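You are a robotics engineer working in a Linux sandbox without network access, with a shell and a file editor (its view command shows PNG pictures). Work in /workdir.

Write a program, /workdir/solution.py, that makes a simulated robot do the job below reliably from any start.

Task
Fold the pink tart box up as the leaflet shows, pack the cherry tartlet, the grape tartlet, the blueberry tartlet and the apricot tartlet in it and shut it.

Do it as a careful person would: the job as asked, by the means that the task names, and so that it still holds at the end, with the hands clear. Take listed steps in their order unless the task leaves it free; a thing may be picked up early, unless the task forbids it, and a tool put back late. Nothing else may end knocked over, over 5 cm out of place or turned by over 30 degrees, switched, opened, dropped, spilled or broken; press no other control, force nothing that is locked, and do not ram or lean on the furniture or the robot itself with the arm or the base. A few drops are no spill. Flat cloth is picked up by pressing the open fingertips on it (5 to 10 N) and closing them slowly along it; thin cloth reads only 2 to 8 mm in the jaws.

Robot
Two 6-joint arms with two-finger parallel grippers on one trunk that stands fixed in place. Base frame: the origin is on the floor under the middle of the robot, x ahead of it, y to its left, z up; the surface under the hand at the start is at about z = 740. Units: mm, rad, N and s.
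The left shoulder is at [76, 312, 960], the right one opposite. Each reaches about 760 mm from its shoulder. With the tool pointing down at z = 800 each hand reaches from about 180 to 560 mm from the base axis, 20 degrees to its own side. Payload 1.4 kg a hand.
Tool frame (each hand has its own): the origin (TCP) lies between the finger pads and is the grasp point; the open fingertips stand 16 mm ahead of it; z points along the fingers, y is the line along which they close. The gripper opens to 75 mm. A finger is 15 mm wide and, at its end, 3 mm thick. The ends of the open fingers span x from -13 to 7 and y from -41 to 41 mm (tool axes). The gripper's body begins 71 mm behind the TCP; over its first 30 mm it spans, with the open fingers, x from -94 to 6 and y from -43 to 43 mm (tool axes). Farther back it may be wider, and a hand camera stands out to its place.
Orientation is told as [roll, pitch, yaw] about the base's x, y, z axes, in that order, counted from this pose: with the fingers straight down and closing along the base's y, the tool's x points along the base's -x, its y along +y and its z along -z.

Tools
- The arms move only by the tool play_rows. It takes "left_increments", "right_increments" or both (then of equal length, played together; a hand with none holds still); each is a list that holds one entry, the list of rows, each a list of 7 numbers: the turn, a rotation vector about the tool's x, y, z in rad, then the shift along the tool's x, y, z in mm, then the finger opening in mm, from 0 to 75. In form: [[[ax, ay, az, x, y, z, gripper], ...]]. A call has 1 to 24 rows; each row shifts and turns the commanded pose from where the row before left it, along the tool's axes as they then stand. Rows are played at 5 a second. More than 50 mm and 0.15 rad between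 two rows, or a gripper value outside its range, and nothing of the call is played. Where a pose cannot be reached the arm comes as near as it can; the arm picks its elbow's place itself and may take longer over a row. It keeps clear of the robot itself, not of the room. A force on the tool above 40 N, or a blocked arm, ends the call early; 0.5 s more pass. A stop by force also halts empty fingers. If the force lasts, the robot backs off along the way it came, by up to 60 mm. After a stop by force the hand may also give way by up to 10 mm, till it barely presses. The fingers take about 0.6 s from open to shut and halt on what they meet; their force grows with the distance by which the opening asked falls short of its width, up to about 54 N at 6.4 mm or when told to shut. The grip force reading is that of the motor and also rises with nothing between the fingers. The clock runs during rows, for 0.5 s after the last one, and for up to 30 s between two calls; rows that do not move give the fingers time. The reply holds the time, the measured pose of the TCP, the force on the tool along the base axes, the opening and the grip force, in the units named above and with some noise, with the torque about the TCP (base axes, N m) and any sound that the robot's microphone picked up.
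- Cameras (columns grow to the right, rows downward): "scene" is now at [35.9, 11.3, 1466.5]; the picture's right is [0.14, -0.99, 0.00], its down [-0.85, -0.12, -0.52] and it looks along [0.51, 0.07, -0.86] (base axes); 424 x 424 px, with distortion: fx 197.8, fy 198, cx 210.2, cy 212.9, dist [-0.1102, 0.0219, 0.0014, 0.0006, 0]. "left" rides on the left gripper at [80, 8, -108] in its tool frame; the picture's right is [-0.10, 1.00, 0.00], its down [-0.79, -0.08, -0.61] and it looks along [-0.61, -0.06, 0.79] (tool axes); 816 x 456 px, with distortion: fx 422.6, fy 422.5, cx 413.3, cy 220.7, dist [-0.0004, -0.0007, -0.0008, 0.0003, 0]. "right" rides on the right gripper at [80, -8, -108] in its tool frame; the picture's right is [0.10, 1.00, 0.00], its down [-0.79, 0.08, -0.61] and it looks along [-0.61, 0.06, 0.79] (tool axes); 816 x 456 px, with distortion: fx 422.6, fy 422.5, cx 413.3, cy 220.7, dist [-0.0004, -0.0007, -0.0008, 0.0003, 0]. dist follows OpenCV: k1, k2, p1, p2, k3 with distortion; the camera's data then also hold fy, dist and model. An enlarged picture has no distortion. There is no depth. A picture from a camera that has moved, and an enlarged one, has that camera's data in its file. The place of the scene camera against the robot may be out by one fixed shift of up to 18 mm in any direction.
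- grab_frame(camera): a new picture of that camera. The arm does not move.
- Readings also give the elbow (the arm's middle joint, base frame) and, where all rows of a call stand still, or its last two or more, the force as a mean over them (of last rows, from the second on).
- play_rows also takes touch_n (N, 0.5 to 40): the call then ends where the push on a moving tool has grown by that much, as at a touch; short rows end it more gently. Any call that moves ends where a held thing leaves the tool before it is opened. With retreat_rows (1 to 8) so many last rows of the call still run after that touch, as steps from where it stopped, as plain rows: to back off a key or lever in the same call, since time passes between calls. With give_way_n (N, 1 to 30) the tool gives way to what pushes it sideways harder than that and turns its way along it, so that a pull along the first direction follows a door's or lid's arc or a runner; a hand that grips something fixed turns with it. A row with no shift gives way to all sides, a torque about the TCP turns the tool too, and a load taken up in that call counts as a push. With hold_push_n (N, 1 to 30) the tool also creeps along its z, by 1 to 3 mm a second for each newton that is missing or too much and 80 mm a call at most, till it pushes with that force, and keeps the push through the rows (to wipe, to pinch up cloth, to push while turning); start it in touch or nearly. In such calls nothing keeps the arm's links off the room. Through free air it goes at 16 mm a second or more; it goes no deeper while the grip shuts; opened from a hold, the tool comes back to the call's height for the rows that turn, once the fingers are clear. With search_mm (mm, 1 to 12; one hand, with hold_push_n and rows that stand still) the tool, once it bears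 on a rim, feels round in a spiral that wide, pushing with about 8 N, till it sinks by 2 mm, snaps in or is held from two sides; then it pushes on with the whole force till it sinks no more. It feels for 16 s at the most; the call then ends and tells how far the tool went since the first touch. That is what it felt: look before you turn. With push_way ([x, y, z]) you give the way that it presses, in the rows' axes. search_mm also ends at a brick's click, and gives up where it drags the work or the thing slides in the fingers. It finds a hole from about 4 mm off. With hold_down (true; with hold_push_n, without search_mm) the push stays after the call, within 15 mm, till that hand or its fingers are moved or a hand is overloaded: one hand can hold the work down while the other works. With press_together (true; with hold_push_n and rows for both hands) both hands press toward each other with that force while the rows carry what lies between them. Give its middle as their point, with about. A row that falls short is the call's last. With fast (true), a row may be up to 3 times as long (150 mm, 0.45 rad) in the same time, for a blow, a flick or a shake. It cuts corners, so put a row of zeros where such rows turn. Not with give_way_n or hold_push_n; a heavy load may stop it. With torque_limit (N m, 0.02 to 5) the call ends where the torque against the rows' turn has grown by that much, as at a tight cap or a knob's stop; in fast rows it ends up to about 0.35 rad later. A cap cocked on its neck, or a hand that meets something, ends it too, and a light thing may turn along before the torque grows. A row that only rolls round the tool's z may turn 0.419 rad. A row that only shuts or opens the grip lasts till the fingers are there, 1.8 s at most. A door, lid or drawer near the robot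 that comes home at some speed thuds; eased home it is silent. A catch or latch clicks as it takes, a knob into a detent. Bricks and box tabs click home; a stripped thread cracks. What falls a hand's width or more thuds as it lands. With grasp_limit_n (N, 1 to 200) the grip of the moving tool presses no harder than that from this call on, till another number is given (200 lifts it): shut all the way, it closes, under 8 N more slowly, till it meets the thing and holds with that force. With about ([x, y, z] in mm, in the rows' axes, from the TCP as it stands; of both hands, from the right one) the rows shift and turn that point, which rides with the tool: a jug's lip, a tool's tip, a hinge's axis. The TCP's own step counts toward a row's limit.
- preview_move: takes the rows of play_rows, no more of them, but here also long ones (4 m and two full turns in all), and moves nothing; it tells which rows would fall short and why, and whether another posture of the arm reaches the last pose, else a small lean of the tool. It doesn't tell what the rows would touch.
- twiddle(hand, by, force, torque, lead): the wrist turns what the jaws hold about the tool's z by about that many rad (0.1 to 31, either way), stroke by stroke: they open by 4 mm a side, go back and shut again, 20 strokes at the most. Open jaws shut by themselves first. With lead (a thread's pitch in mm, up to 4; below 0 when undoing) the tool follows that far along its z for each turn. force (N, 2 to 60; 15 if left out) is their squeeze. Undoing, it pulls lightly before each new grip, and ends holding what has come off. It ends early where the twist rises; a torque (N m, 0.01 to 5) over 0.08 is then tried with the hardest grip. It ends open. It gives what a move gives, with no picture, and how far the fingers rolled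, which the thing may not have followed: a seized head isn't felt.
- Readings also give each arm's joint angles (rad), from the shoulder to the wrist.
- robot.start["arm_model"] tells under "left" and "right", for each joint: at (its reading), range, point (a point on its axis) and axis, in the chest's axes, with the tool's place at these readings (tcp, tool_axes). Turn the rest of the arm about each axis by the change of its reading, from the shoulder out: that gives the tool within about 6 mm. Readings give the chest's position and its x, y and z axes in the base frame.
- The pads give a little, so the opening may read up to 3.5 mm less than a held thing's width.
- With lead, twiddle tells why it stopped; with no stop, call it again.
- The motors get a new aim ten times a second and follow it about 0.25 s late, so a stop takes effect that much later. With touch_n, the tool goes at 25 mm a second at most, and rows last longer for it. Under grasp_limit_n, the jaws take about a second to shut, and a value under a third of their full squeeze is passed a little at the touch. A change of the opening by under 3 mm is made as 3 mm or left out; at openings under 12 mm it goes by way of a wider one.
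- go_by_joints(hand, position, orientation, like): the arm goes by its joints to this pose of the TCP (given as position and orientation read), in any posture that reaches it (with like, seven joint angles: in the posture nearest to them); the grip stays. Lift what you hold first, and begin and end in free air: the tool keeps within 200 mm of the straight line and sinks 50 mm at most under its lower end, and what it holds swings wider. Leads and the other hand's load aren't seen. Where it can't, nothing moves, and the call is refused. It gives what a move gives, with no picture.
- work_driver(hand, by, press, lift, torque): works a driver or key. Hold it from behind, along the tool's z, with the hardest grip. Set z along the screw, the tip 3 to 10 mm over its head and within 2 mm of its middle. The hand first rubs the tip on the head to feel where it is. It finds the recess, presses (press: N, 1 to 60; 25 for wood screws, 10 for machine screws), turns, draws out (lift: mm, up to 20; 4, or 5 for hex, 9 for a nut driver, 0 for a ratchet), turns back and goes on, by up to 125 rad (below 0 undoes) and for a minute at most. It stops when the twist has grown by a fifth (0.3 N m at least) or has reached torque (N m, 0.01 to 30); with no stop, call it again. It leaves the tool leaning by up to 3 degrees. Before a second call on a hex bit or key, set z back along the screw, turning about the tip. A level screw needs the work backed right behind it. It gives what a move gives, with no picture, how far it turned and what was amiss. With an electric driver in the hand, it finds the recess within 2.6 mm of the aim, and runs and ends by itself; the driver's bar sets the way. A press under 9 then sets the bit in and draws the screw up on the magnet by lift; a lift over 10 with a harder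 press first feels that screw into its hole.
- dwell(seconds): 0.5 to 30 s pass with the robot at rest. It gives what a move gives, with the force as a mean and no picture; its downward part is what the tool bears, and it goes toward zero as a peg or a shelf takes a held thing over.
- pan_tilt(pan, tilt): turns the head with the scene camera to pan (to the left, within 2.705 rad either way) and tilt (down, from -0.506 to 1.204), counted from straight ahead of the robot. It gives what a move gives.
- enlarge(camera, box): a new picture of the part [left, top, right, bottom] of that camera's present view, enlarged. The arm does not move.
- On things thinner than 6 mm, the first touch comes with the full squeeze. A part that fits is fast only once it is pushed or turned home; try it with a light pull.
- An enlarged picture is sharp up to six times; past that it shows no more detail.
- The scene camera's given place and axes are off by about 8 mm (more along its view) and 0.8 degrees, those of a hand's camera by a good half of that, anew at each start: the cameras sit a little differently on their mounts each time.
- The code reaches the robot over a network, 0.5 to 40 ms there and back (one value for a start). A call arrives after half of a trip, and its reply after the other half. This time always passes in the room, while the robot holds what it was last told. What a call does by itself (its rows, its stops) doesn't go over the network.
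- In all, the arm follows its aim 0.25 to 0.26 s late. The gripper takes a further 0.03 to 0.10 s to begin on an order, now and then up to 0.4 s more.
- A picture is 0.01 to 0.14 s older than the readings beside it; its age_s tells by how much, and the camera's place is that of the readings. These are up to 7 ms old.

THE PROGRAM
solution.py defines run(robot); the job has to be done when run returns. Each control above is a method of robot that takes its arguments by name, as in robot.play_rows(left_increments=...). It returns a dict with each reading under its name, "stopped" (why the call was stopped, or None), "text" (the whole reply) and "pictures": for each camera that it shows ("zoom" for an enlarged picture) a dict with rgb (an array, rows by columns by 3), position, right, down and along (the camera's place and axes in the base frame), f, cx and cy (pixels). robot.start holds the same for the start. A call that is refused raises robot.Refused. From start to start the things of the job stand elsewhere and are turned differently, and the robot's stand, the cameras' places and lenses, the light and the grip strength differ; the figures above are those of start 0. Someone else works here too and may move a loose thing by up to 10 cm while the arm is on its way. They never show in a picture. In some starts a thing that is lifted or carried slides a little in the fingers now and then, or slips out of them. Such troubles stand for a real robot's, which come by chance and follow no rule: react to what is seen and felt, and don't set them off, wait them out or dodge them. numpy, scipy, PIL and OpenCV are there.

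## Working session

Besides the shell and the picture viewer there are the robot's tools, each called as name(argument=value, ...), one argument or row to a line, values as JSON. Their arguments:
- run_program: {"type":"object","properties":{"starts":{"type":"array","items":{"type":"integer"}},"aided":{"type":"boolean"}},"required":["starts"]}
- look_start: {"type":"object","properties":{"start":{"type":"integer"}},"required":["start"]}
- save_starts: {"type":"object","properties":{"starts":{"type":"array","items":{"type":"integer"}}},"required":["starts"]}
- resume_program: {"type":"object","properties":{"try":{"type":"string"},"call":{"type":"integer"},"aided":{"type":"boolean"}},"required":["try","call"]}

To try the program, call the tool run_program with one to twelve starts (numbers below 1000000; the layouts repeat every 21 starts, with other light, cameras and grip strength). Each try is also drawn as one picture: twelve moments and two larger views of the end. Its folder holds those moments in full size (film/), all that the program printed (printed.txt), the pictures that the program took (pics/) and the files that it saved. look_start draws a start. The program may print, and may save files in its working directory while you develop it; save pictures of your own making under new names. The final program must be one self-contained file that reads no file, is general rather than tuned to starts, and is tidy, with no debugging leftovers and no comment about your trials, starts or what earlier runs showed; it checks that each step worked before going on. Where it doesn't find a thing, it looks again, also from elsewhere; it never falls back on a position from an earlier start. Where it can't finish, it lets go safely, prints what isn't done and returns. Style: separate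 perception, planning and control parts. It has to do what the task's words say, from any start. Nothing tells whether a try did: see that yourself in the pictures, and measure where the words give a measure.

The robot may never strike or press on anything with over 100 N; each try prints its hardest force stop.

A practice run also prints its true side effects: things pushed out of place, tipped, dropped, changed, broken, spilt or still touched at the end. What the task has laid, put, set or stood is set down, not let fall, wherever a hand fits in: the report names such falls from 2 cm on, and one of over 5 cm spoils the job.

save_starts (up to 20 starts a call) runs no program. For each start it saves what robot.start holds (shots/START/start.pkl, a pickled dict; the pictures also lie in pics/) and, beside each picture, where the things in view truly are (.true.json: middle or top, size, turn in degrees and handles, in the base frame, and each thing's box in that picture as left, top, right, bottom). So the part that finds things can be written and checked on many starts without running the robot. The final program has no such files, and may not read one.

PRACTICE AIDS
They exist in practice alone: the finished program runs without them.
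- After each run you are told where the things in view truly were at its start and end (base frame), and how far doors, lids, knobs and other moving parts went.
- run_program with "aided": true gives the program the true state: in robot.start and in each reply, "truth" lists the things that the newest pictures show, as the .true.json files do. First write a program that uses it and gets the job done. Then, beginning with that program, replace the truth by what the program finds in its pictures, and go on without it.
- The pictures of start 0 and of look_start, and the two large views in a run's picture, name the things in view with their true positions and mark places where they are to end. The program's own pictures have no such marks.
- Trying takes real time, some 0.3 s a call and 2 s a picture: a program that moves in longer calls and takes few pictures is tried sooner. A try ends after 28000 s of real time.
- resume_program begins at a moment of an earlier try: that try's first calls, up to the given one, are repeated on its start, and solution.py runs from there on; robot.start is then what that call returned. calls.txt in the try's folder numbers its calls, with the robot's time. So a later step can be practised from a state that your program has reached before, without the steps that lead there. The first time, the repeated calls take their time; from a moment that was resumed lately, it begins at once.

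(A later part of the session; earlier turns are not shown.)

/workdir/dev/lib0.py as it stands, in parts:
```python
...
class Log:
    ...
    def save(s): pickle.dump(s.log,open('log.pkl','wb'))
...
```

View /workdir/runs/109_start239/film.png

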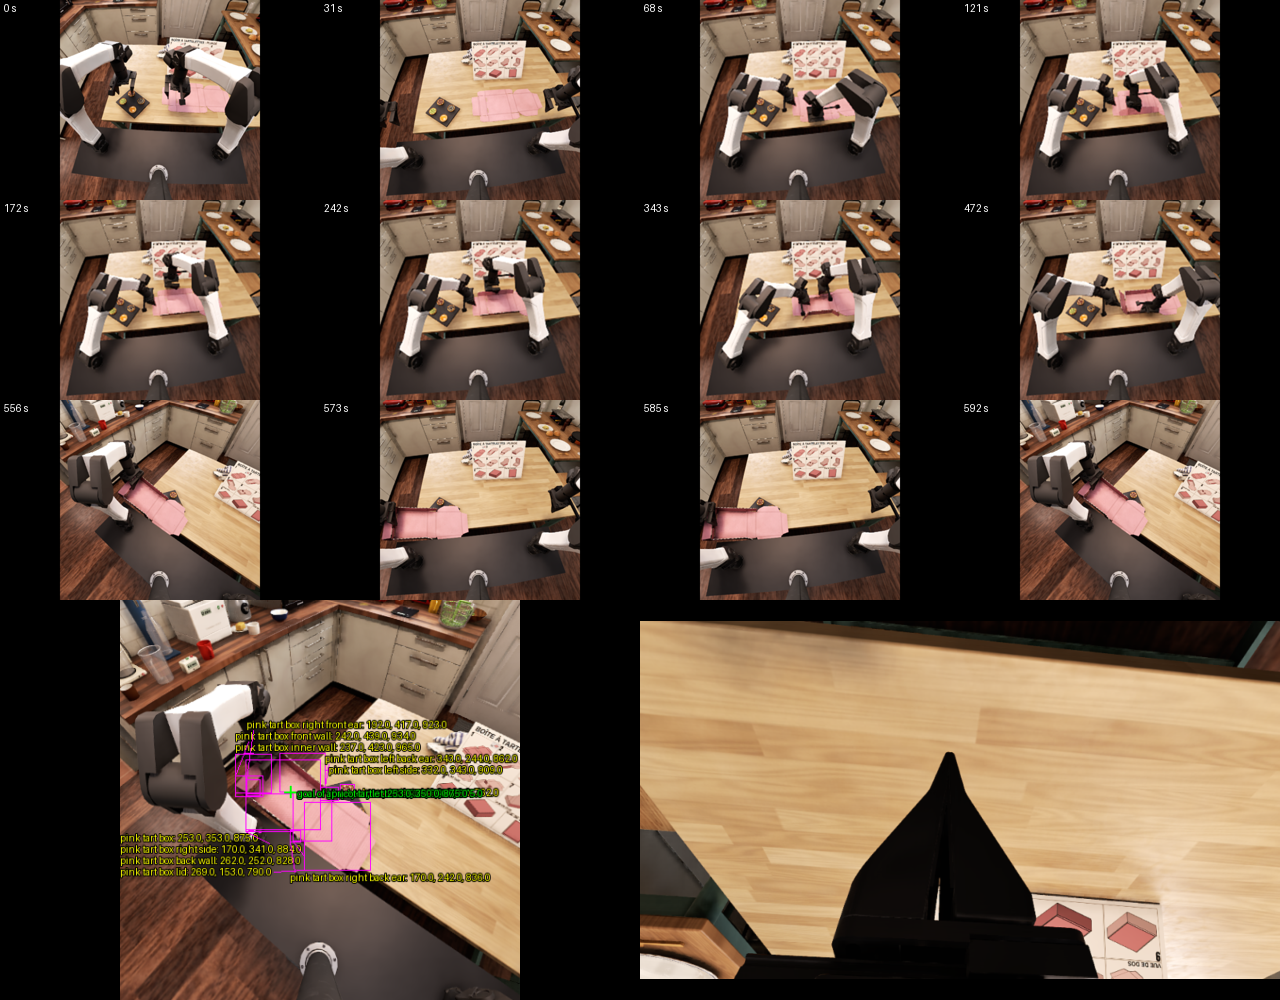

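```bash
cd /workdir && ls runs/109_start239 runs/109_start239/film && ls runs/109_start239/pics | tail -40 && tail -90 runs/109_start239/calls.txt | cut -c1-220
```

```text
runs/109_start239:
calls.txt
film
film.png
pics
printed.txt
solution.py

runs/109_start239/film:
00_0s.png
01_31s.png
02_68s.png
03_121s.png
04_172s.png
05_242s.png
06_343s.png
07_472s.png
08_556s.png
09_573s.png
10_585s.png
11_592s.png
393_scene.json
393_scene.png
394_zoom.json
394_zoom.png
396_scene.json
396_scene.png
397_zoom.json
397_zoom.png
399_scene.json
399_scene.png
400_zoom.json
400_zoom.png
401_zoom.json
401_zoom.png
403_scene.json
403_scene.png
404_zoom.json
404_zoom.png
406_scene.json
406_scene.png
407_zoom.json
407_zoom.png
409_scene.json
409_scene.png
410_zoom.json
410_zoom.png
411_zoom.json
411_zoom.png
413_scene.json
413_scene.png
414_zoom.json
414_zoom.png
416_scene.json
416_scene.png
417_zoom.json
417_zoom.png
419_scene.json
419_scene.png
420_zoom.json
420_zoom.png
287 473.0 s play_rows
288 473.7 s play_rows
289 474.4 s play_rows
290 475.1 s play_rows
291 475.9 s play_rows
292 476.7 s play_rows
293 480.2 s dwell
294 482.1 s play_rows
295 483.1 s play_rows
296 484.4 s play_rows
297 485.7 s play_rows
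298 490.1 s play_rows
299 495.2 s play_rows
300 495.2 s enlarge
301 501.0 s play_rows
302 502.7 s play_rows
303 506.8 s play_rows
304 506.8 s grab_frame
305 508.6 s play_rows
306 509.3 s play_rows
307 510.2 s play_rows
308 511.2 s play_rows
309 512.1 s play_rows
310 512.8 s play_rows
311 514.0 s play_rows
312 515.0 s play_rows
313 515.8 s play_rows
314 516.5 s play_rows
315 517.4 s play_rows
316 518.1 s play_rows
317 518.9 s play_rows
318 519.6 s play_rows
319 520.5 s play_rows
320 521.4 s play_rows
321 522.3 s play_rows
322 523.1 s play_rows
323 524.0 s play_rows
324 524.7 s play_rows
325 525.6 s play_rows
326 526.4 s play_rows
327 527.3 s play_rows
328 528.2 s play_rows
329 529.1 s play_rows
330 532.5 s play_rows
331 533.6 s play_rows
332 534.5 s play_rows
333 536.5 s play_rows
334 538.4 s play_rows
335 542.7 s play_rows
336 545.9 s play_rows
337 545.9 s enlarge
338 548.7 s pan_tilt
339 548.7 s grab_frame
340 548.9 s enlarge
341 552.1 s pan_tilt
342 552.1 s grab_frame
343 552.3 s enlarge
344 555.6 s pan_tilt
345 555.6 s grab_frame
346 555.8 s enlarge
347 557.6 s enlarge
348 561.0 s pan_tilt
349 561.0 s grab_frame
350 561.2 s enlarge
351 564.4 s pan_tilt
352 564.4 s grab_frame
353 564.6 s enlarge
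354 567.8 s pan_tilt
355 567.8 s grab_frame
356 568.0 s enlarge
357 570.0 s enlarge
358 573.3 s pan_tilt
359 573.3 s grab_frame
360 573.5 s enlarge
361 576.6 s pan_tilt
362 576.6 s grab_frame
363 576.8 s enlarge
364 579.8 s pan_tilt
365 579.9 s grab_frame
366 580.0 s enlarge
367 582.0 s enlarge
368 585.2 s pan_tilt
369 585.2 s grab_frame
370 585.4 s enlarge
371 588.6 s pan_tilt
372 588.6 s grab_frame
373 588.8 s enlarge
374 591.8 s pan_tilt
375 591.8 s grab_frame
376 592.0 s enlarge
```

```bash
cd /workdir && cat src/e_job.py | sed -n 1,330p
```

```text
# ======================================================================================
# The job
# ======================================================================================

PARKED = {hand: pose(turn([0, -0.1, 0]) @ POINTING_DOWN, (230, s * 430, 950)) for hand, s in zip(HANDS, (1, -1))}
VIEWS = {"right": [((-90, -60, 190), (0.2, 0.05, -1), (-1, 0, 0)), ((-60, -60, 100), (0.1, 0.1, -1), (-1, 0, 0)),
                   ((-40, 0, 70), (0.3, 0.2, -1), (-0.3, -1, 0)), ((-60, -20, 70), (0.1, 0.3, -1), (-0.5, 1, 0))],
         "left": [((-70, 120, 190), (0.3, -0.4, -1), (-1, 0.3, 0)), ((-40, 100, 100), (0.3, -0.3, -1), (-1, 0.3, 0)),
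                  ((-40, 70, 70), (0.3, -0.5, -1), (0, 1, 0)), ((-60, 80, 70), (0.4, -0.3, -1), (-1, -0.4, 0))]}
WORK_PLACE, PACKING_PLACE = (397, -188), (380, -125)
SURVEYS = [at_tartlet(vec(*place), lean, heading) for place, lean, heading in (
    ((265, 240, 990), -0.05, 0), ((330, 180, 980), -0.05, -0.2), ((400, 150, 930), 0, -0.3),
    ((380, 330, 960), 0, 0), ((330, 40, 900), 0, -0.7))]
HEAD_TARGETS = ((400, -40), (400, -300), (400, 300))
SIDES, WINGS = ("near side", "far side"), ("near wing", "far wing")
FRONT_EARS, BACK_EARS = ("far front ear", "near front ear"), ("near back ear", "far back ear")

EAR_SCANS = [scan(([ear], -0.9, 1.9)) for ear in FRONT_EARS + BACK_EARS]
LID_SCAN = [scan((["lid"], 1.05, 1.68), (["flap"], 0.85, 1.9))]
LOCKED = dict.fromkeys(("front", "rim", "inner"), np.pi / 2)

# What the head looks at to check a task: a point on the box's long axis, a radius round it, and the creases to scan.
AT_BASE = 20, 190, []
AT_SIDES = 0, 190, [scan(([side], 0, 2)) for side in SIDES] + EAR_SCANS
AT_EARS = 0, 180, EAR_SCANS
AT_FRONT = 10, 180, [scan((["front"], 0, 1.06), (["rim", "inner"], 0.03, 1.25)) + [LOCKED]] + EAR_SCANS[2:]
AT_BACK_EARS = -30, 170, EAR_SCANS[2:]
AT_WINGS = -190, 190, [scan(([crease], 0, 2)) for crease in (*WINGS, "flap")]
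AT_LID = -70, 230, [scan((["back"], 0.03, 1.65), (["lid"], -0.04, 1.65))]
AT_WHOLE = -70, 260, []


class Job:
    def __init__(self, robot):
        self.motion = Motion(robot)
        self.arms, self.tracker = self.motion.arms, self.motion.tracker
        self.eyes = Eyes(robot, self.arms, self.tracker)
        self.loose, self.packed, self.vacated = {}, {}, []
        self.calibrated, self.rim_pressed = set(), False

    def tasks(self):
        """Each task's words, its action, the test that it is done, and the view that this test goes by."""
        def above(angle, *creases):
            return min(self.angle(crease) for crease in creases) > angle

        return [
            ("lay the blank ready", self.get_ready, lambda: len(self.calibrated) == 2, AT_BASE),
            ("raise the side walls", self.raise_sides, lambda: above(1.47, *SIDES), AT_SIDES),
            ("turn in the front ears", self.turn_front_ears, lambda: above(1.2, *FRONT_EARS), AT_EARS),
            ("raise the front wall", self.raise_front, lambda: above(0.65, "front"), AT_FRONT),
            ("lock the front wall", self.lock_front, lambda: self.rim_pressed and self.tracker.is_locked(), AT_FRONT),
            ("turn in the back ears", self.turn_back_ears, lambda: above(1.2, *BACK_EARS), AT_BACK_EARS),
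            ("fold the flap and wings", self.fold_wings, lambda: above(0.88, "flap") and above(1.5, *WINGS), AT_WINGS),
            ("raise the back wall", self.raise_back, lambda: above(0.3, "back"), AT_LID),
            ("pack the tartlets", self.pack_all, lambda: len(self.packed) == len(TARTLETS), AT_WHOLE),
            ("shut the lid", self.shut, lambda: self.angle("back", "lid") > 3.05, AT_LID)]

    def attempt(self, words, act, *arguments):
        """Returns whether an action ran to its end; if not, the hands are taken off the work."""
        try:
            act(*arguments)
        except (Failed, ValueError) as trouble:
            print(f"Trying to {words}: {trouble}.")
            self.withdraw()
            return False
        return True

    def carry_out(self, words, act, is_done, view):
        for _ in range(4):
            if is_done():
                return
            self.attempt(words, act)
            if not any(self.attempt("check the box", self.survey, view) for _ in range(3)):
                raise Failed("the box could not be checked")
        if not is_done():
            raise Failed("it did not work in four tries")

    # ---- common moves and looks ----

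    def at(self, place, z, x, point=TIP):
        return pointing(self.tracker.box(), place, z, x, point)

    def angle(self, *creases):
        return sum(self.tracker.angles()[crease] for crease in creases)

    def is_parked(self, hand):
        return np.linalg.norm(self.motion.aim(hand)[:3, 3] - PARKED[hand][:3, 3]) < 50

    def park(self, hand):
        if not self.is_parked(hand):
            top = np.vstack(outlines(self.tracker.panels()))[:, 2].max() - TABLE
            self.motion.travel(hand, PARKED[hand], clear=np.clip(top + 20, 75, 190 if hand == "right" else 110))

    def recover(self, hand):
        """After a move that was cut short: let go, rise, and make the commanded pose known again."""
        self.motion.get_clear(hand, min(WIDEST, self.arms[hand].opening + 20))

    def withdraw(self):
        """Take both hands off the work; one that holds it down goes last."""
        for hand in sorted(HANDS, key=lambda hand: self.arms[hand].push.any()):
            if not self.is_parked(hand):
                self.recover(hand)
        self.tracker.disturb(10, 0.06)

    def look(self, hand, scans=()):
        if self.eyes.look(hand, scans) < 0.55:
            raise Failed("the box does not look as expected")

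    def survey(self, view):
        """With both hands out of the way, look at the box from the head."""
        for hand in HANDS:
            self.park(hand)
        self.tracker.disturb(4, 0.03)
        if self.eyes.wide is None or self.eyes.look_from_head(*view) < 0.65:
            self.find_box(view)
        for crease in HELD_BY_TABS if self.tracker.is_locked() else ():
            self.tracker.expect(crease, np.pi / 2, 0.012)

    def find_box(self, view):
        for target in HEAD_TARGETS:
            self.eyes.turn_head(target)
            if (self.eyes.find_box() and self.eyes.look_from_head(-70, 300, view[2]) > 0.4
                    and self.eyes.look_from_head(*view) > 0.55):
                return
        raise Failed("the box was not found")

    # ---- getting ready ----

    def get_ready(self):
        for hand in HANDS:
            self.motion.jump(hand, self.motion.posture(hand, PARKED[hand]))
        self.find_box(AT_BASE)
        self.calibrate("right")
        self.slide_blank(WORK_PLACE)
        self.park("right")
        self.calibrate("left")

    def calibrate(self, hand):
        """Learn an arm's errors from several views of the box."""
        mount_known = False
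        for view in VIEWS[hand]:
            self.motion.travel(hand, self.at(*view), WIDEST)
            if mount_known:
                self.look(hand)
            else:
                mount_known = self.eyes.check_mount(hand)
        self.calibrated.add(hand)

    def is_near(self, goal, within):
        return max(np.linalg.norm(self.tracker.box()[:2, 3] - goal), 180 * abs(self.tracker.get("box")[5])) < within

    def slide_blank(self, goal, within=10):
        """Draw the flat box over the table by two fingertips pressed on its base."""
        motion = self.motion
        for attempt in range(6):
            if self.is_near(goal, within * (1 if attempt < 3 else 2)):
                return
            way, twist = vec(*goal, TABLE) - self.tracker.box()[:3, 3], np.clip(-self.tracker.get("box")[5], -0.5, 0.5)
            first, above = (self.at((0, -62, z), -EZ, -EX) for z in (3, 14))
            last = pose(position=1.25 * way + 4 * unit(way)) @ turn_about(self.tracker.box()[:3, 3], EZ * twist) @ first
            motion.travel("right", above, WIDEST)
            motion.move("right", Step(first, speed=30), Step(first, push=-8 * EZ, rows=3),
                        Step(first, push=4 * unit(way) - 9 * EZ),
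                        Step(last, push=5 * unit(way) - 9 * EZ, speed=70, rows=2))
            self.let_go("right")
            self.park("right")
            self.find_box(AT_BASE)
        raise Failed("the box could not be drawn into reach")

    def move_box(self, goal, within):
        """Move the box by one of its raised side walls."""
        motion = self.motion
        for attempt in range(4):
            if self.is_near(goal, within * (1 if attempt < 2 else 2)):
                return
            self.park("left")
            box, there = self.tracker.box(), pose(position=(*goal, TABLE))
            self.grip_side("near side" if box[0, 3] > 370 else "far side", np.pi / 2, 10)
            tool = there @ np.linalg.inv(box) @ motion.aim("right")
            motion.move("right", Step(tool, speed=60))
            motion.settle("right", tool, 2)
            self.leave_side()
            way, twist = (there - box)[:2, 3], -self.tracker.get("box")[5]
            self.tracker.disturb(3 + 0.1 * np.linalg.norm(way), 0.04 + 0.2 * abs(twist), (*way, twist))
            motion.travel("right", self.at(*VIEWS["right"][0]), WIDEST)
            self.look("right")
        raise Failed("the box could not be moved into reach")

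    # ---- folding with one hand ----

    def pinch_side(self, crease, along):
        """Which way round the right hand stands at a crease, and how far it can tilt there."""
        def room(tool):
            q = self.motion.posture("right", tool)
            return -1 if q is None else self.arms["right"].chain.margin(q)

        def bearable(step):
            return self.arms["right"].effort(self.motion.posture("right", step.tool), step.push) < 1.12

        pinch = max((Pinch(self.tracker.panels(), crease, along, side) for side in (1, -1)),
                    key=lambda pinch: min(room(pinch.tool(0, WIDEST, -22, 78)), room(pinch.tool(0.45, 55, -32, 3))))
        steps = {tilt: pinch.step(tilt, 45, -32, press=21) for tilt in np.arange(0.4, 0.85, 0.02)}
        tilts = [tilt for tilt, step in steps.items() if room(step.tool) > 0.13 and (tilt < 0.47 or bearable(step))]
        if not tilts:
            raise Failed(f"the {crease} is out of reach")
        return pinch.side, tilts[-1]

    def prise(self, pinch, width, steepest, hooked):
        """Pinch a flat panel by its edge against a fingertip near its crease, and tilt it up before it can creep out.

        That fingertip holds by friction, or is hooked into the crease.
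        """
        motion, arm, press, top = self.motion, self.arms["right"], 24, min(steepest, 0.75)
        opening = min(WIDEST, width + 17)
        motion.move("right", pinch.step(-0.05, opening, -11, 14, speed=60),
                    pinch.step(-0.06, opening, -11, 2, speed=20),
                    pinch.step(-0.06, opening, -11, press=press, moment=-0.3, rows=3))
        motion.move("right", pinch.step(-0.06, width + 6, -8, press=press, moment=-0.3, grip=0, rows=8),
                    grasp_limit_n=19)
        if hooked and arm.opening > width - 1:
            x = self.foot_at(pinch) + arm.opening - width
            motion.move("right", *(pinch.step(-0.06, width - 2, x, press=force, moment=-0.3, grip=width - 6, rows=3)
                                   for force in (11, 21)), grasp_limit_n=25)
        opening, x = arm.opening, self.foot_at(pinch)
        motion.move("right", self.eased(pinch, top, opening, x, 4, 22, grip=opening - 12, rows=round(top / 0.125)),
                    grasp_limit_n=19)
        self.leave(pinch, top, x, 19)

    def eased(self, pinch, *place, **more):
        """A step whose push leans outwards as far as is needed for the wrist to bear it."""
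        steps = [pinch.step(*place, **more, outwards=force) for force in np.arange(0, 3.1, 0.5)]
        q = self.motion.posture("right", steps[0].tool)
        return next((step for step in steps if q is None or self.arms["right"].effort(q, step.push) < 1), steps[-1])

    def foot_at(self, pinch):
        return apply(np.linalg.inv(pinch.frame) @ self.motion.tool("right"), pinch.foot(self.arms["right"].opening))[0]

    def tilt_up(self, pinch, width, rest, bend, steepest):
        """Take a low panel lightly by its edge and tilt it up, while the jaws follow it, but not beyond a bend.

        The stroke is brisk, for the fingertips creep on the card; under a light grip the jaws follow but slowly.
        """
        motion, arm, press, foot = self.motion, self.arms["right"], 20, widest_foot(width, rest)
        force, closing = (4.5, 1.15) if rest < 0.5 else (8.5, 3.5)
        motion.move("right", *self.descent(pinch, LEVEL, foot), pinch.step(LEVEL, WIDEST, -foot, press=press, rows=3))
        motion.move("right", pinch.step(LEVEL, WIDEST - 5, -foot, press=press, grip=WIDEST - 22, rows=6),
                    grasp_limit_n=force)
        x, tilt, opening, steps = self.foot_at(pinch), LEVEL, arm.opening, []
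        for tilt, gap in plan_tilt(width, rest, opening - width * np.cos(rest), steepest):
            least = width * np.cos(min(bend, 2.3) - tilt) - x * np.cos(tilt)
            rows, opening = max(2, round((opening - gap) / closing)), gap
            steps.append(self.eased(pinch, tilt, max(gap, least), x + 4 * tilt, press=press + 3 * tilt,
                                    grip=max(gap - 12, least), rows=rows))
        motion.move("right", *steps)
        motion.call("dwell", seconds=1.5)
        self.leave(pinch, tilt, self.foot_at(pinch), press)

    def fold_over(self, pinch, crease, width, rest, bend, steepest):
        """Take a panel that stands well off the table, and fold it as far towards a bend as the hand can."""
        motion, press, foot = self.motion, 18, widest_foot(width, rest)
        motion.move("right", *self.descent(pinch, LEVEL, foot), pinch.step(LEVEL, WIDEST, -foot, press=press, rows=3))
        for highest in (0.62, 0.56, 0.5, 0.44):
            rows = plan_fold(width, rest, foot, bend, steepest, highest)
            if all(motion.posture("right", pinch.tool(tilt, gap, -foot, 3.5)) is not None for tilt, gap, *_ in rows):
                break
        steps = []
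        for (tilt, gap, angle, lever), grip in zip(rows[1:], in_steps([row[1] for row in rows[1:]], WIDEST)):
            moment = crease_moment(crease, angle, rest) * (1 + foot * np.cos(angle) / lever)
            steps.append(pinch.step(tilt, gap, -foot, press=press, grip=grip, moment=moment))
        motion.move("right", *steps, grasp_limit_n=200)
        motion.call("dwell", seconds=4)
        back = [pinch.step(tilt, gap + 6, -foot, press=press) for tilt, gap, angle, _ in rows[-2::-2] if angle > 1.9]
        if back:
            motion.move("right", *back)
        self.leave(pinch, rows[-1][0] if not back else 0.5, -foot, press)

    def descent(self, pinch, tilt, foot):
        return [pinch.step(tilt, WIDEST, 5 - foot, 18, speed=70), pinch.step(tilt, WIDEST, 3 - foot, 9, speed=30),
                pinch.step(tilt, WIDEST, -foot, 3, speed=20)]

    def ascent(self, pinch, tilt, x):
        return [pinch.step(tilt, WIDEST, x, 6, rows=2), pinch.step(tilt, WIDEST, x + 3, 16),
                pinch.step(0, WIDEST, x + 3, 70, speed=120)]

    def leave(self, pinch, tilt, x, press):
        """Let a panel spring back while the foot still holds the card down, then rise."""
        opening = self.arms["right"].opening
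        self.motion.move("right", pinch.step(tilt, opening + 6, x, press=press, grip=min(WIDEST, opening + 16), rows=2),
                         pinch.step(tilt / 2, WIDEST, x, press=press, rows=3), *self.ascent(pinch, tilt / 2, x),
                         grasp_limit_n=200)

    def crease(self, crease, along, width, wanted, enough, loose=False):
        """Bend a panel in stages until it rests at about the wanted angle; a loose box that strays is drawn back."""
        scans, before = (), -1.0
        for stroke in range(16):
            if loose:
                self.move_box(WORK_PLACE, 26)
            side, steepest = self.pinch_side(crease, along)
            above = Pinch(self.tracker.panels(), crease, along, side).tool(0, WIDEST, -22, 78)
            self.motion.travel("right", above, WIDEST)
            self.look("right", scans)
            rest, pinch = max(self.angle(crease), 0), Pinch(self.tracker.panels(), crease, along, side)
            if rest > enough:
                return
            try:
                if rest < (0.25 if rest < before + 0.02 and stroke % 2 else 0.14):
                    self.prise(pinch, width, steepest, rest > 0.06 or stroke % 3 == 0)
                elif rest < 0.75:
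                    self.tilt_up(pinch, width, rest, bend_for(wanted - 0.12), steepest)
                else:
                    self.fold_over(pinch, crease, width, rest, bend_for(wanted - 0.12), steepest)
            except Failed as trouble:
                print(f"Folding the {crease}: {trouble}.")
                self.recover("right")
            self.tracker.disturb(6, 0.04)
            scans, before = [scan(([crease], max(rest - 0.3, 0), 2.1))], rest
        raise Failed(f"the {crease} does not stay up")

    def fold_wings(self):
        if self.angle("flap") < 0.92:
            self.crease("flap", -25, 41.5, 1.12, 0.92, loose=True)
        for wing in WINGS:
            if self.angle(wing) < 1.55:
                self.crease(wing, -230, 41.3, 1.7, 1.55, loose=True)

    # ---- folding with both hands ----

    def placed(self, place, rotation, point=TIP):
```

```bash
cd /workdir && cat src/e_job.py | sed -n 330,560p
```

```text
    def placed(self, place, rotation, point=TIP):
        return self.tracker.box() @ pose(rotation, np.asarray(place, float) - rotation @ point)

    def hold(self, hand, place, rotation):
        """Press the card onto the table with shut fingers."""
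        above, down = (self.placed((*place, z), rotation) for z in (16, 3))
        self.motion.travel(hand, above, 0)
        self.motion.move(hand, Step(down, speed=30), Step(down, push=-20 * EZ, rows=4))

    def let_go(self, hand):
        tool = self.motion.tool(hand)
        self.motion.move(hand, Step(pose(position=EZ * 3) @ tool, rows=3), Step(pose(position=EZ * 75) @ tool))

    def press_side(self, side, rotation):
        """Sweep a raised side wall over with the right hand's shut fingers and press its crease."""
        motion, outward = self.motion, np.sign(PANELS[side].middle[0]) * EX
        motion.travel("right", self.placed((HALF_WIDTH + 50) * outward + (0, -20, 75), rotation), 0)
        self.look("right")
        steps = plan_sweep(self.tracker.box(), self.tracker.angles(), side, rotation, 2.78)
        first = self.shifted(steps[0].tool, 10 * outward)
        motion.move("right", Step(self.shifted(first, 40 * EZ)), Step(first, speed=70))
        reached = motion.follow("right", steps, 24, 4)
        motion.call("dwell", seconds=4)
        motion.retrace("right", steps[-9:len(reached)])
        tool = motion.aim("right")
        motion.move("right", Step(self.shifted(tool, 14 * outward)), Step(self.shifted(tool, 20 * outward + 50 * EZ)))
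        self.tracker.expect(side, 1.62, 0.12)
        self.tracker.disturb(8, 0.06)

    def raise_sides(self):
        low = [side for side in SIDES if self.angle(side) < 1.0]
        if low:
            self.hold("left", (0, 168), leaning(0.5))
            for side in low:
                self.crease(side, 0, 48.8, 1.63, 1.1)
            self.let_go("left")
            self.park("right")
        self.hold("left", (0, 60), leaning(0.55, 0.2))
        for side, rotation in zip(SIDES, (leaning(-0.15, 0.2, -1.2), leaning(-0.2, 0.15))):
            if self.angle(side) < 1.5:
                self.press_side(side, rotation)
        self.let_go("left")

    def grip_side(self, side, angle, along):
        """Take a side wall between the right hand's jaws and hold it at an angle; beside tartlets, only by its top."""
        height, opening = (28, 26) if self.packed else (14, 50)
        above, astraddle = (astride(self.tracker.box(), side, angle, along, z, -0.3, 1) for z in (75, height))
        self.motion.travel("right", above, opening)
        self.motion.move("right", Step(astraddle, speed=70))
        self.motion.settle("right", astraddle, 2)
        self.motion.squeeze("right", 0, 30, 7)
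        self.tracker.expect(side, angle, 0.05)
        self.tracker.disturb(3, 0.03)

    def leave_side(self):
        tool = self.motion.aim("right")
        self.motion.move("right", Step(tool, rows=2))
        self.motion.squeeze("right", 22 if self.packed else 40)
        self.motion.move("right", Step(pose(position=EZ * 70) @ tool))

    def turn_ear(self, hand, ear, rotation):
        def plan():
            return plan_ear(self.tracker.box(), self.tracker.angles(), ear, rotation, 2.65)

        self.motion.travel(hand, plan()[0][0].tool, 0)
        self.look(hand)
        approach, push, leave = plan()
        self.motion.move(hand, *approach)
        self.motion.follow(hand, push, 10)
        self.motion.call("dwell", seconds=3)
        self.motion.move(hand, *leave)
        self.tracker.expect(ear, 1.55, 0.15)
        self.tracker.disturb(2, 0.02)

    def turn_front_ears(self):
        self.move_box(WORK_PLACE, 22)
        for ear, rotation in zip(FRONT_EARS, (leaning(0.55, 0.35), leaning(0.5, -0.08, -0.75))):
            if self.angle(ear) < 1.25:
                self.grip_side(PANELS[ear].parent, 1.5, -45)
                self.turn_ear("left", ear, rotation)
                self.leave_side()
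                self.tracker.expect(PANELS[ear].parent, 1.55, 0.06)

    def turn_back_ears(self):
        self.move_box(WORK_PLACE, 26)
        self.park("right")
        self.hold("left", (0, 12), leaning(0.48, 0.2))
        for ear, rotation in zip(BACK_EARS, (leaning(-0.3, 0, -0.8), leaning(-0.4, 0.2))):
            if self.angle(ear) < 1.25:
                self.turn_ear("right", ear, rotation)
        self.let_go("left")

    def shifted(self, tool, way):
        """A pose moved by a way that is told in box axes."""
        return pose(position=self.tracker.box()[:3, :3] @ way) @ tool

    def look_at_start(self, hand, plan, above=70):
        """Look from above the start of a plan, and plan anew."""
        self.motion.travel(hand, self.shifted(plan()[0].tool, EZ * above), plan()[0].opening)
        self.look(hand)
        return plan()

    def back_out(self, steps):
        """Take the left hand back through steps and away from the front wall."""
        self.motion.retrace("left", steps)
        tool = self.motion.aim("left")
        self.motion.move("left", Step(self.shifted(tool, vec(0, 50, 3))), Step(self.shifted(tool, vec(0, 50, 80))))

    def raise_front(self):
        """The right hand lifts the box by a side wall, so that the left one gets under the inner wall's end."""
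        motion = self.motion
        self.move_box(WORK_PLACE, 24)
        self.grip_side("near side", np.pi / 2, 0)
        steps = self.look_at_start("left", lambda: plan_raise(self.tracker.box(), self.tracker.angles(), 1.5))
        low = motion.aim("right")
        motion.move("left", steps[0])
        motion.move("right", Step(pose(position=EZ * 64) @ low, speed=60))
        motion.follow("left", steps[1:3], 10, 3)
        motion.move("right", Step(low, speed=60), Step(low, push=-12 * EZ, rows=3))
        motion.follow("left", steps[3:-1], 10)
        motion.follow("left", steps[-1:], 10, 3)
        motion.call("dwell", seconds=3)
        tool = motion.aim("left")
        motion.move("left", Step(self.shifted(tool, vec(0, 50, -10))), Step(self.shifted(tool, vec(20, 130, -10))))
        self.leave_side()
        self.tracker.expect("front", 0.82, 0.15)

    def seat_tabs(self, hand):
        """Squeeze the doubled front wall flat and stroke it downwards, till the tabs click into their slots."""
        motion, arm = self.motion, self.arms[hand]

        def at_height(height):
            return pose(position=EZ * (TABLE + height - apply(motion.tool(hand), TIP)[2])) @ motion.tool(hand)

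        for attempt in range(3):
            if attempt:
                motion.squeeze(hand, 16)
                motion.follow(hand, [Step(at_height(21), speed=30)], 6, 3)
            for force in (12, 22, 35, 50):
                motion.squeeze(hand, 0, force, 6)
                if arm.opening < 11:
                    break
            motion.squeeze(hand, 0, 5, 4)
            if arm.grip_force > 17:
                motion.squeeze(hand, 13)
                motion.squeeze(hand, 0, 12, 6)
            down = Step(at_height(9), push=-(18 + 2 * attempt) * EZ, rows=3)
            with contextlib.suppress(Failed):
                motion.move(hand, Step(motion.tool(hand), push=-10 * EZ, rows=2), down, down)
            motion.move(hand, Step(motion.tool(hand), push=-6 * EZ, rows=2))
            if motion.clicks:
                break
        motion.squeeze(hand, 30)

    def roll_front(self):
        """The left hand rolls the inner wall over the front ears, while the right one holds the box down."""
        motion = self.motion
        self.move_box(WORK_PLACE, 22)
        self.hold("right", (0, -35), leaning(-0.35))
        steps = self.look_at_start("left", lambda: plan_roll(self.tracker.box(), self.tracker.angles()))
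        motion.move("left", Step(steps[0].tool, speed=60))
        reached = motion.follow("left", steps, 12, 7)
        if len(reached) == len(steps):
            self.seat_tabs("left")
            motion.move("left", *(Step(self.placed((0, 83, z), leaning(0, 0.4)), rows=2) for z in (12, 80)))
            for crease in HELD_BY_TABS:
                self.tracker.expect(crease, np.pi / 2, 0.04)
        else:
            self.back_out(steps[len(reached) // 2:len(reached) + 1])
        self.let_go("right")

    def press_rim(self):
        """Press the rim down with both fingertips, so that the tabs go home."""
        motion = self.motion
        for attempt in range(3):
            if attempt:
                motion.travel("right", self.placed((0, 83, 75), leaning(0)), 45)
                motion.move("right", Step(self.placed((0, 83, 25), leaning(0)), speed=60))
                self.seat_tabs("right")
            motion.travel("right", self.at((0, 80, 106), -EZ, -EY, TIP * EZ), WIDEST)
            self.look("right")
            above, down = (self.at((0, 80, z), -EZ, -EY, TIP * EZ) for z in (62, 52))
            motion.move("right", Step(above, speed=70))
            motion.settle("right", above)
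            for force in (10, 20, 28):
                motion.move("right", Step(down, push=-force * EZ, rows=4))
                if motion.clicks and force > 10:
                    break
            self.let_go("right")
            if motion.clicks:
                return
        print("The front wall's tabs were not heard to click.")

    def lock_front(self):
        if not self.tracker.is_locked():
            self.motion.clicks = 0
            self.roll_front()
            self.survey(AT_FRONT)
        if self.tracker.is_locked():
            self.press_rim()
            self.rim_pressed = True

    def raise_back(self):
        """Swing the lid and the back wall up by the far wing."""
        motion = self.motion
        self.move_box(WORK_PLACE, 28)
        self.park("right")
        self.hold("left", (-10, 15), leaning(0.5, 0.5, -0.8))
        steps = self.look_at_start(
            "right", lambda: plan_carry(self.tracker.box(), self.tracker.angles(), 1.35, 0.2), 60)
        motion.move("right", Step(steps[0].tool, 30, speed=60))
        motion.settle("right", steps[0].tool)
        motion.squeeze("right", 0, 14, 6)
        within_reach = []
        for step in steps[1:]:
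            with contextlib.suppress(Failed):
                motion.follow("right", [step], 12)
                within_reach.append(step)
        motion.call("dwell", seconds=3)
        motion.retrace("right", within_reach[7:])
        motion.squeeze("right", 16)
        tool = motion.aim("right")
        motion.move("right", Step(tool @ pose(position=-60 * EZ)))
        self.let_go("left")
        self.tracker.expect("back", 0.57, 0.1)

    # ---- packing ----

    def in_box_axes(self, rim):
        return apply(np.linalg.inv(self.tracker.box()), rim)
```

```bash
cd /workdir && ls runs/109_start239/pics/*.png | awk -F/ '{print $NF}' | tr '\n' ' ' | tail -c 1500; echo; sed -n 255,306p runs/109_start239/calls.txt | tr '\n' ';'
```

```text
000_left.png 000_right.png 000_scene.png 004_scene.png 005_zoom.png 006_zoom.png 008_right.png 010_right.png 013_right.png 017_right.png 025_scene.png 026_zoom.png 027_zoom.png 029_left.png 032_left.png 034_left.png 037_left.png 040_zoom.png 046_right.png 055_right.png 064_right.png 073_right.png 082_right.png 091_right.png 093_right.png 102_right.png 110_right.png 119_right.png 127_right.png 135_right.png 143_right.png 151_right.png 160_right.png 167_right.png 193_right.png 222_zoom.png 228_right.png 253_zoom.png 258_left.png 284_left.png 305_zoom.png 313_left.png 342_zoom.png 347_left.png 381_zoom.png 383_scene.png 384_zoom.png 386_scene.png 387_zoom.png 389_scene.png 390_zoom.png 391_zoom.png 393_scene.png 394_zoom.png 396_scene.png 397_zoom.png 399_scene.png 400_zoom.png 401_zoom.png 403_scene.png 404_zoom.png 406_scene.png 407_zoom.png 409_scene.png 410_zoom.png 411_zoom.png 413_scene.png 414_zoom.png 416_scene.png 417_zoom.png 419_scene.png 420_zoom.png 
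255 420.2 s play_rows;256 421.1 s play_rows;257 422.0 s play_rows;258 425.5 s dwell;259 427.6 s play_rows;260 428.5 s play_rows;261 430.0 s play_rows;262 431.4 s play_rows;263 436.3 s play_rows;264 441.0 s play_rows;265 441.0 s enlarge;266 446.7 s play_rows;267 448.2 s play_rows;268 449.0 s play_rows;269 449.7 s play_rows;270 453.4 s play_rows;271 457.4 s play_rows;272 457.5 s grab_frame;273 459.3 s play_rows;274 461.0 s play_rows;275 462.3 s play_rows;276 463.1 s play_rows;277 463.9 s play_rows;278 464.6 s play_rows;279 465.3 s play_rows;280 467.6 s play_rows;281 468.4 s play_rows;282 469.3 s play_rows;283 470.0 s play_rows;284 470.7 s play_rows;285 471.4 s play_rows;286 472.3 s play_rows;287 473.0 s play_rows;288 473.7 s play_rows;289 474.4 s play_rows;290 475.1 s play_rows;291 475.9 s play_rows;292 476.7 s play_rows;293 480.2 s dwell;294 482.1 s play_rows;295 483.1 s play_rows;296 484.4 s play_rows;297 485.7 s play_rows;298 490.1 s play_rows;299 495.2 s play_rows;300 495.2 s enlarge;301 501.0 s play_rows;302 502.7 s play_rows;303 506.8 s play_rows;304 506.8 s grab_frame;305 508.6 s play_rows;306 509.3 s play_rows;
```

```bash
cd /workdir && python3 -c "
from PIL import Image
import glob
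d='runs/109_start239/'
ims=[Image.open(d+'pics/'+n).convert('RGB') for n in ('342_zoom.png','347_left.png','381_zoom.png','384_zoom.png')]+[Image.open(d+'film/08_556s.png').convert('RGB'),Image.open(d+'film/09_573s.png').convert('RGB')]
W=1600;out=Image.new('RGB',(W,1500))
for i,im in enumerate(ims):
    im.thumbnail((800,500)); s=min(800/im.width,500/im.height); im=im.resize((int(im.width*s),int(im.height*s)))
    out.paste(im,((i%2)*800,(i//2)*500))
out.save('tmp/a.png')
"
```

```text
(no output)
```

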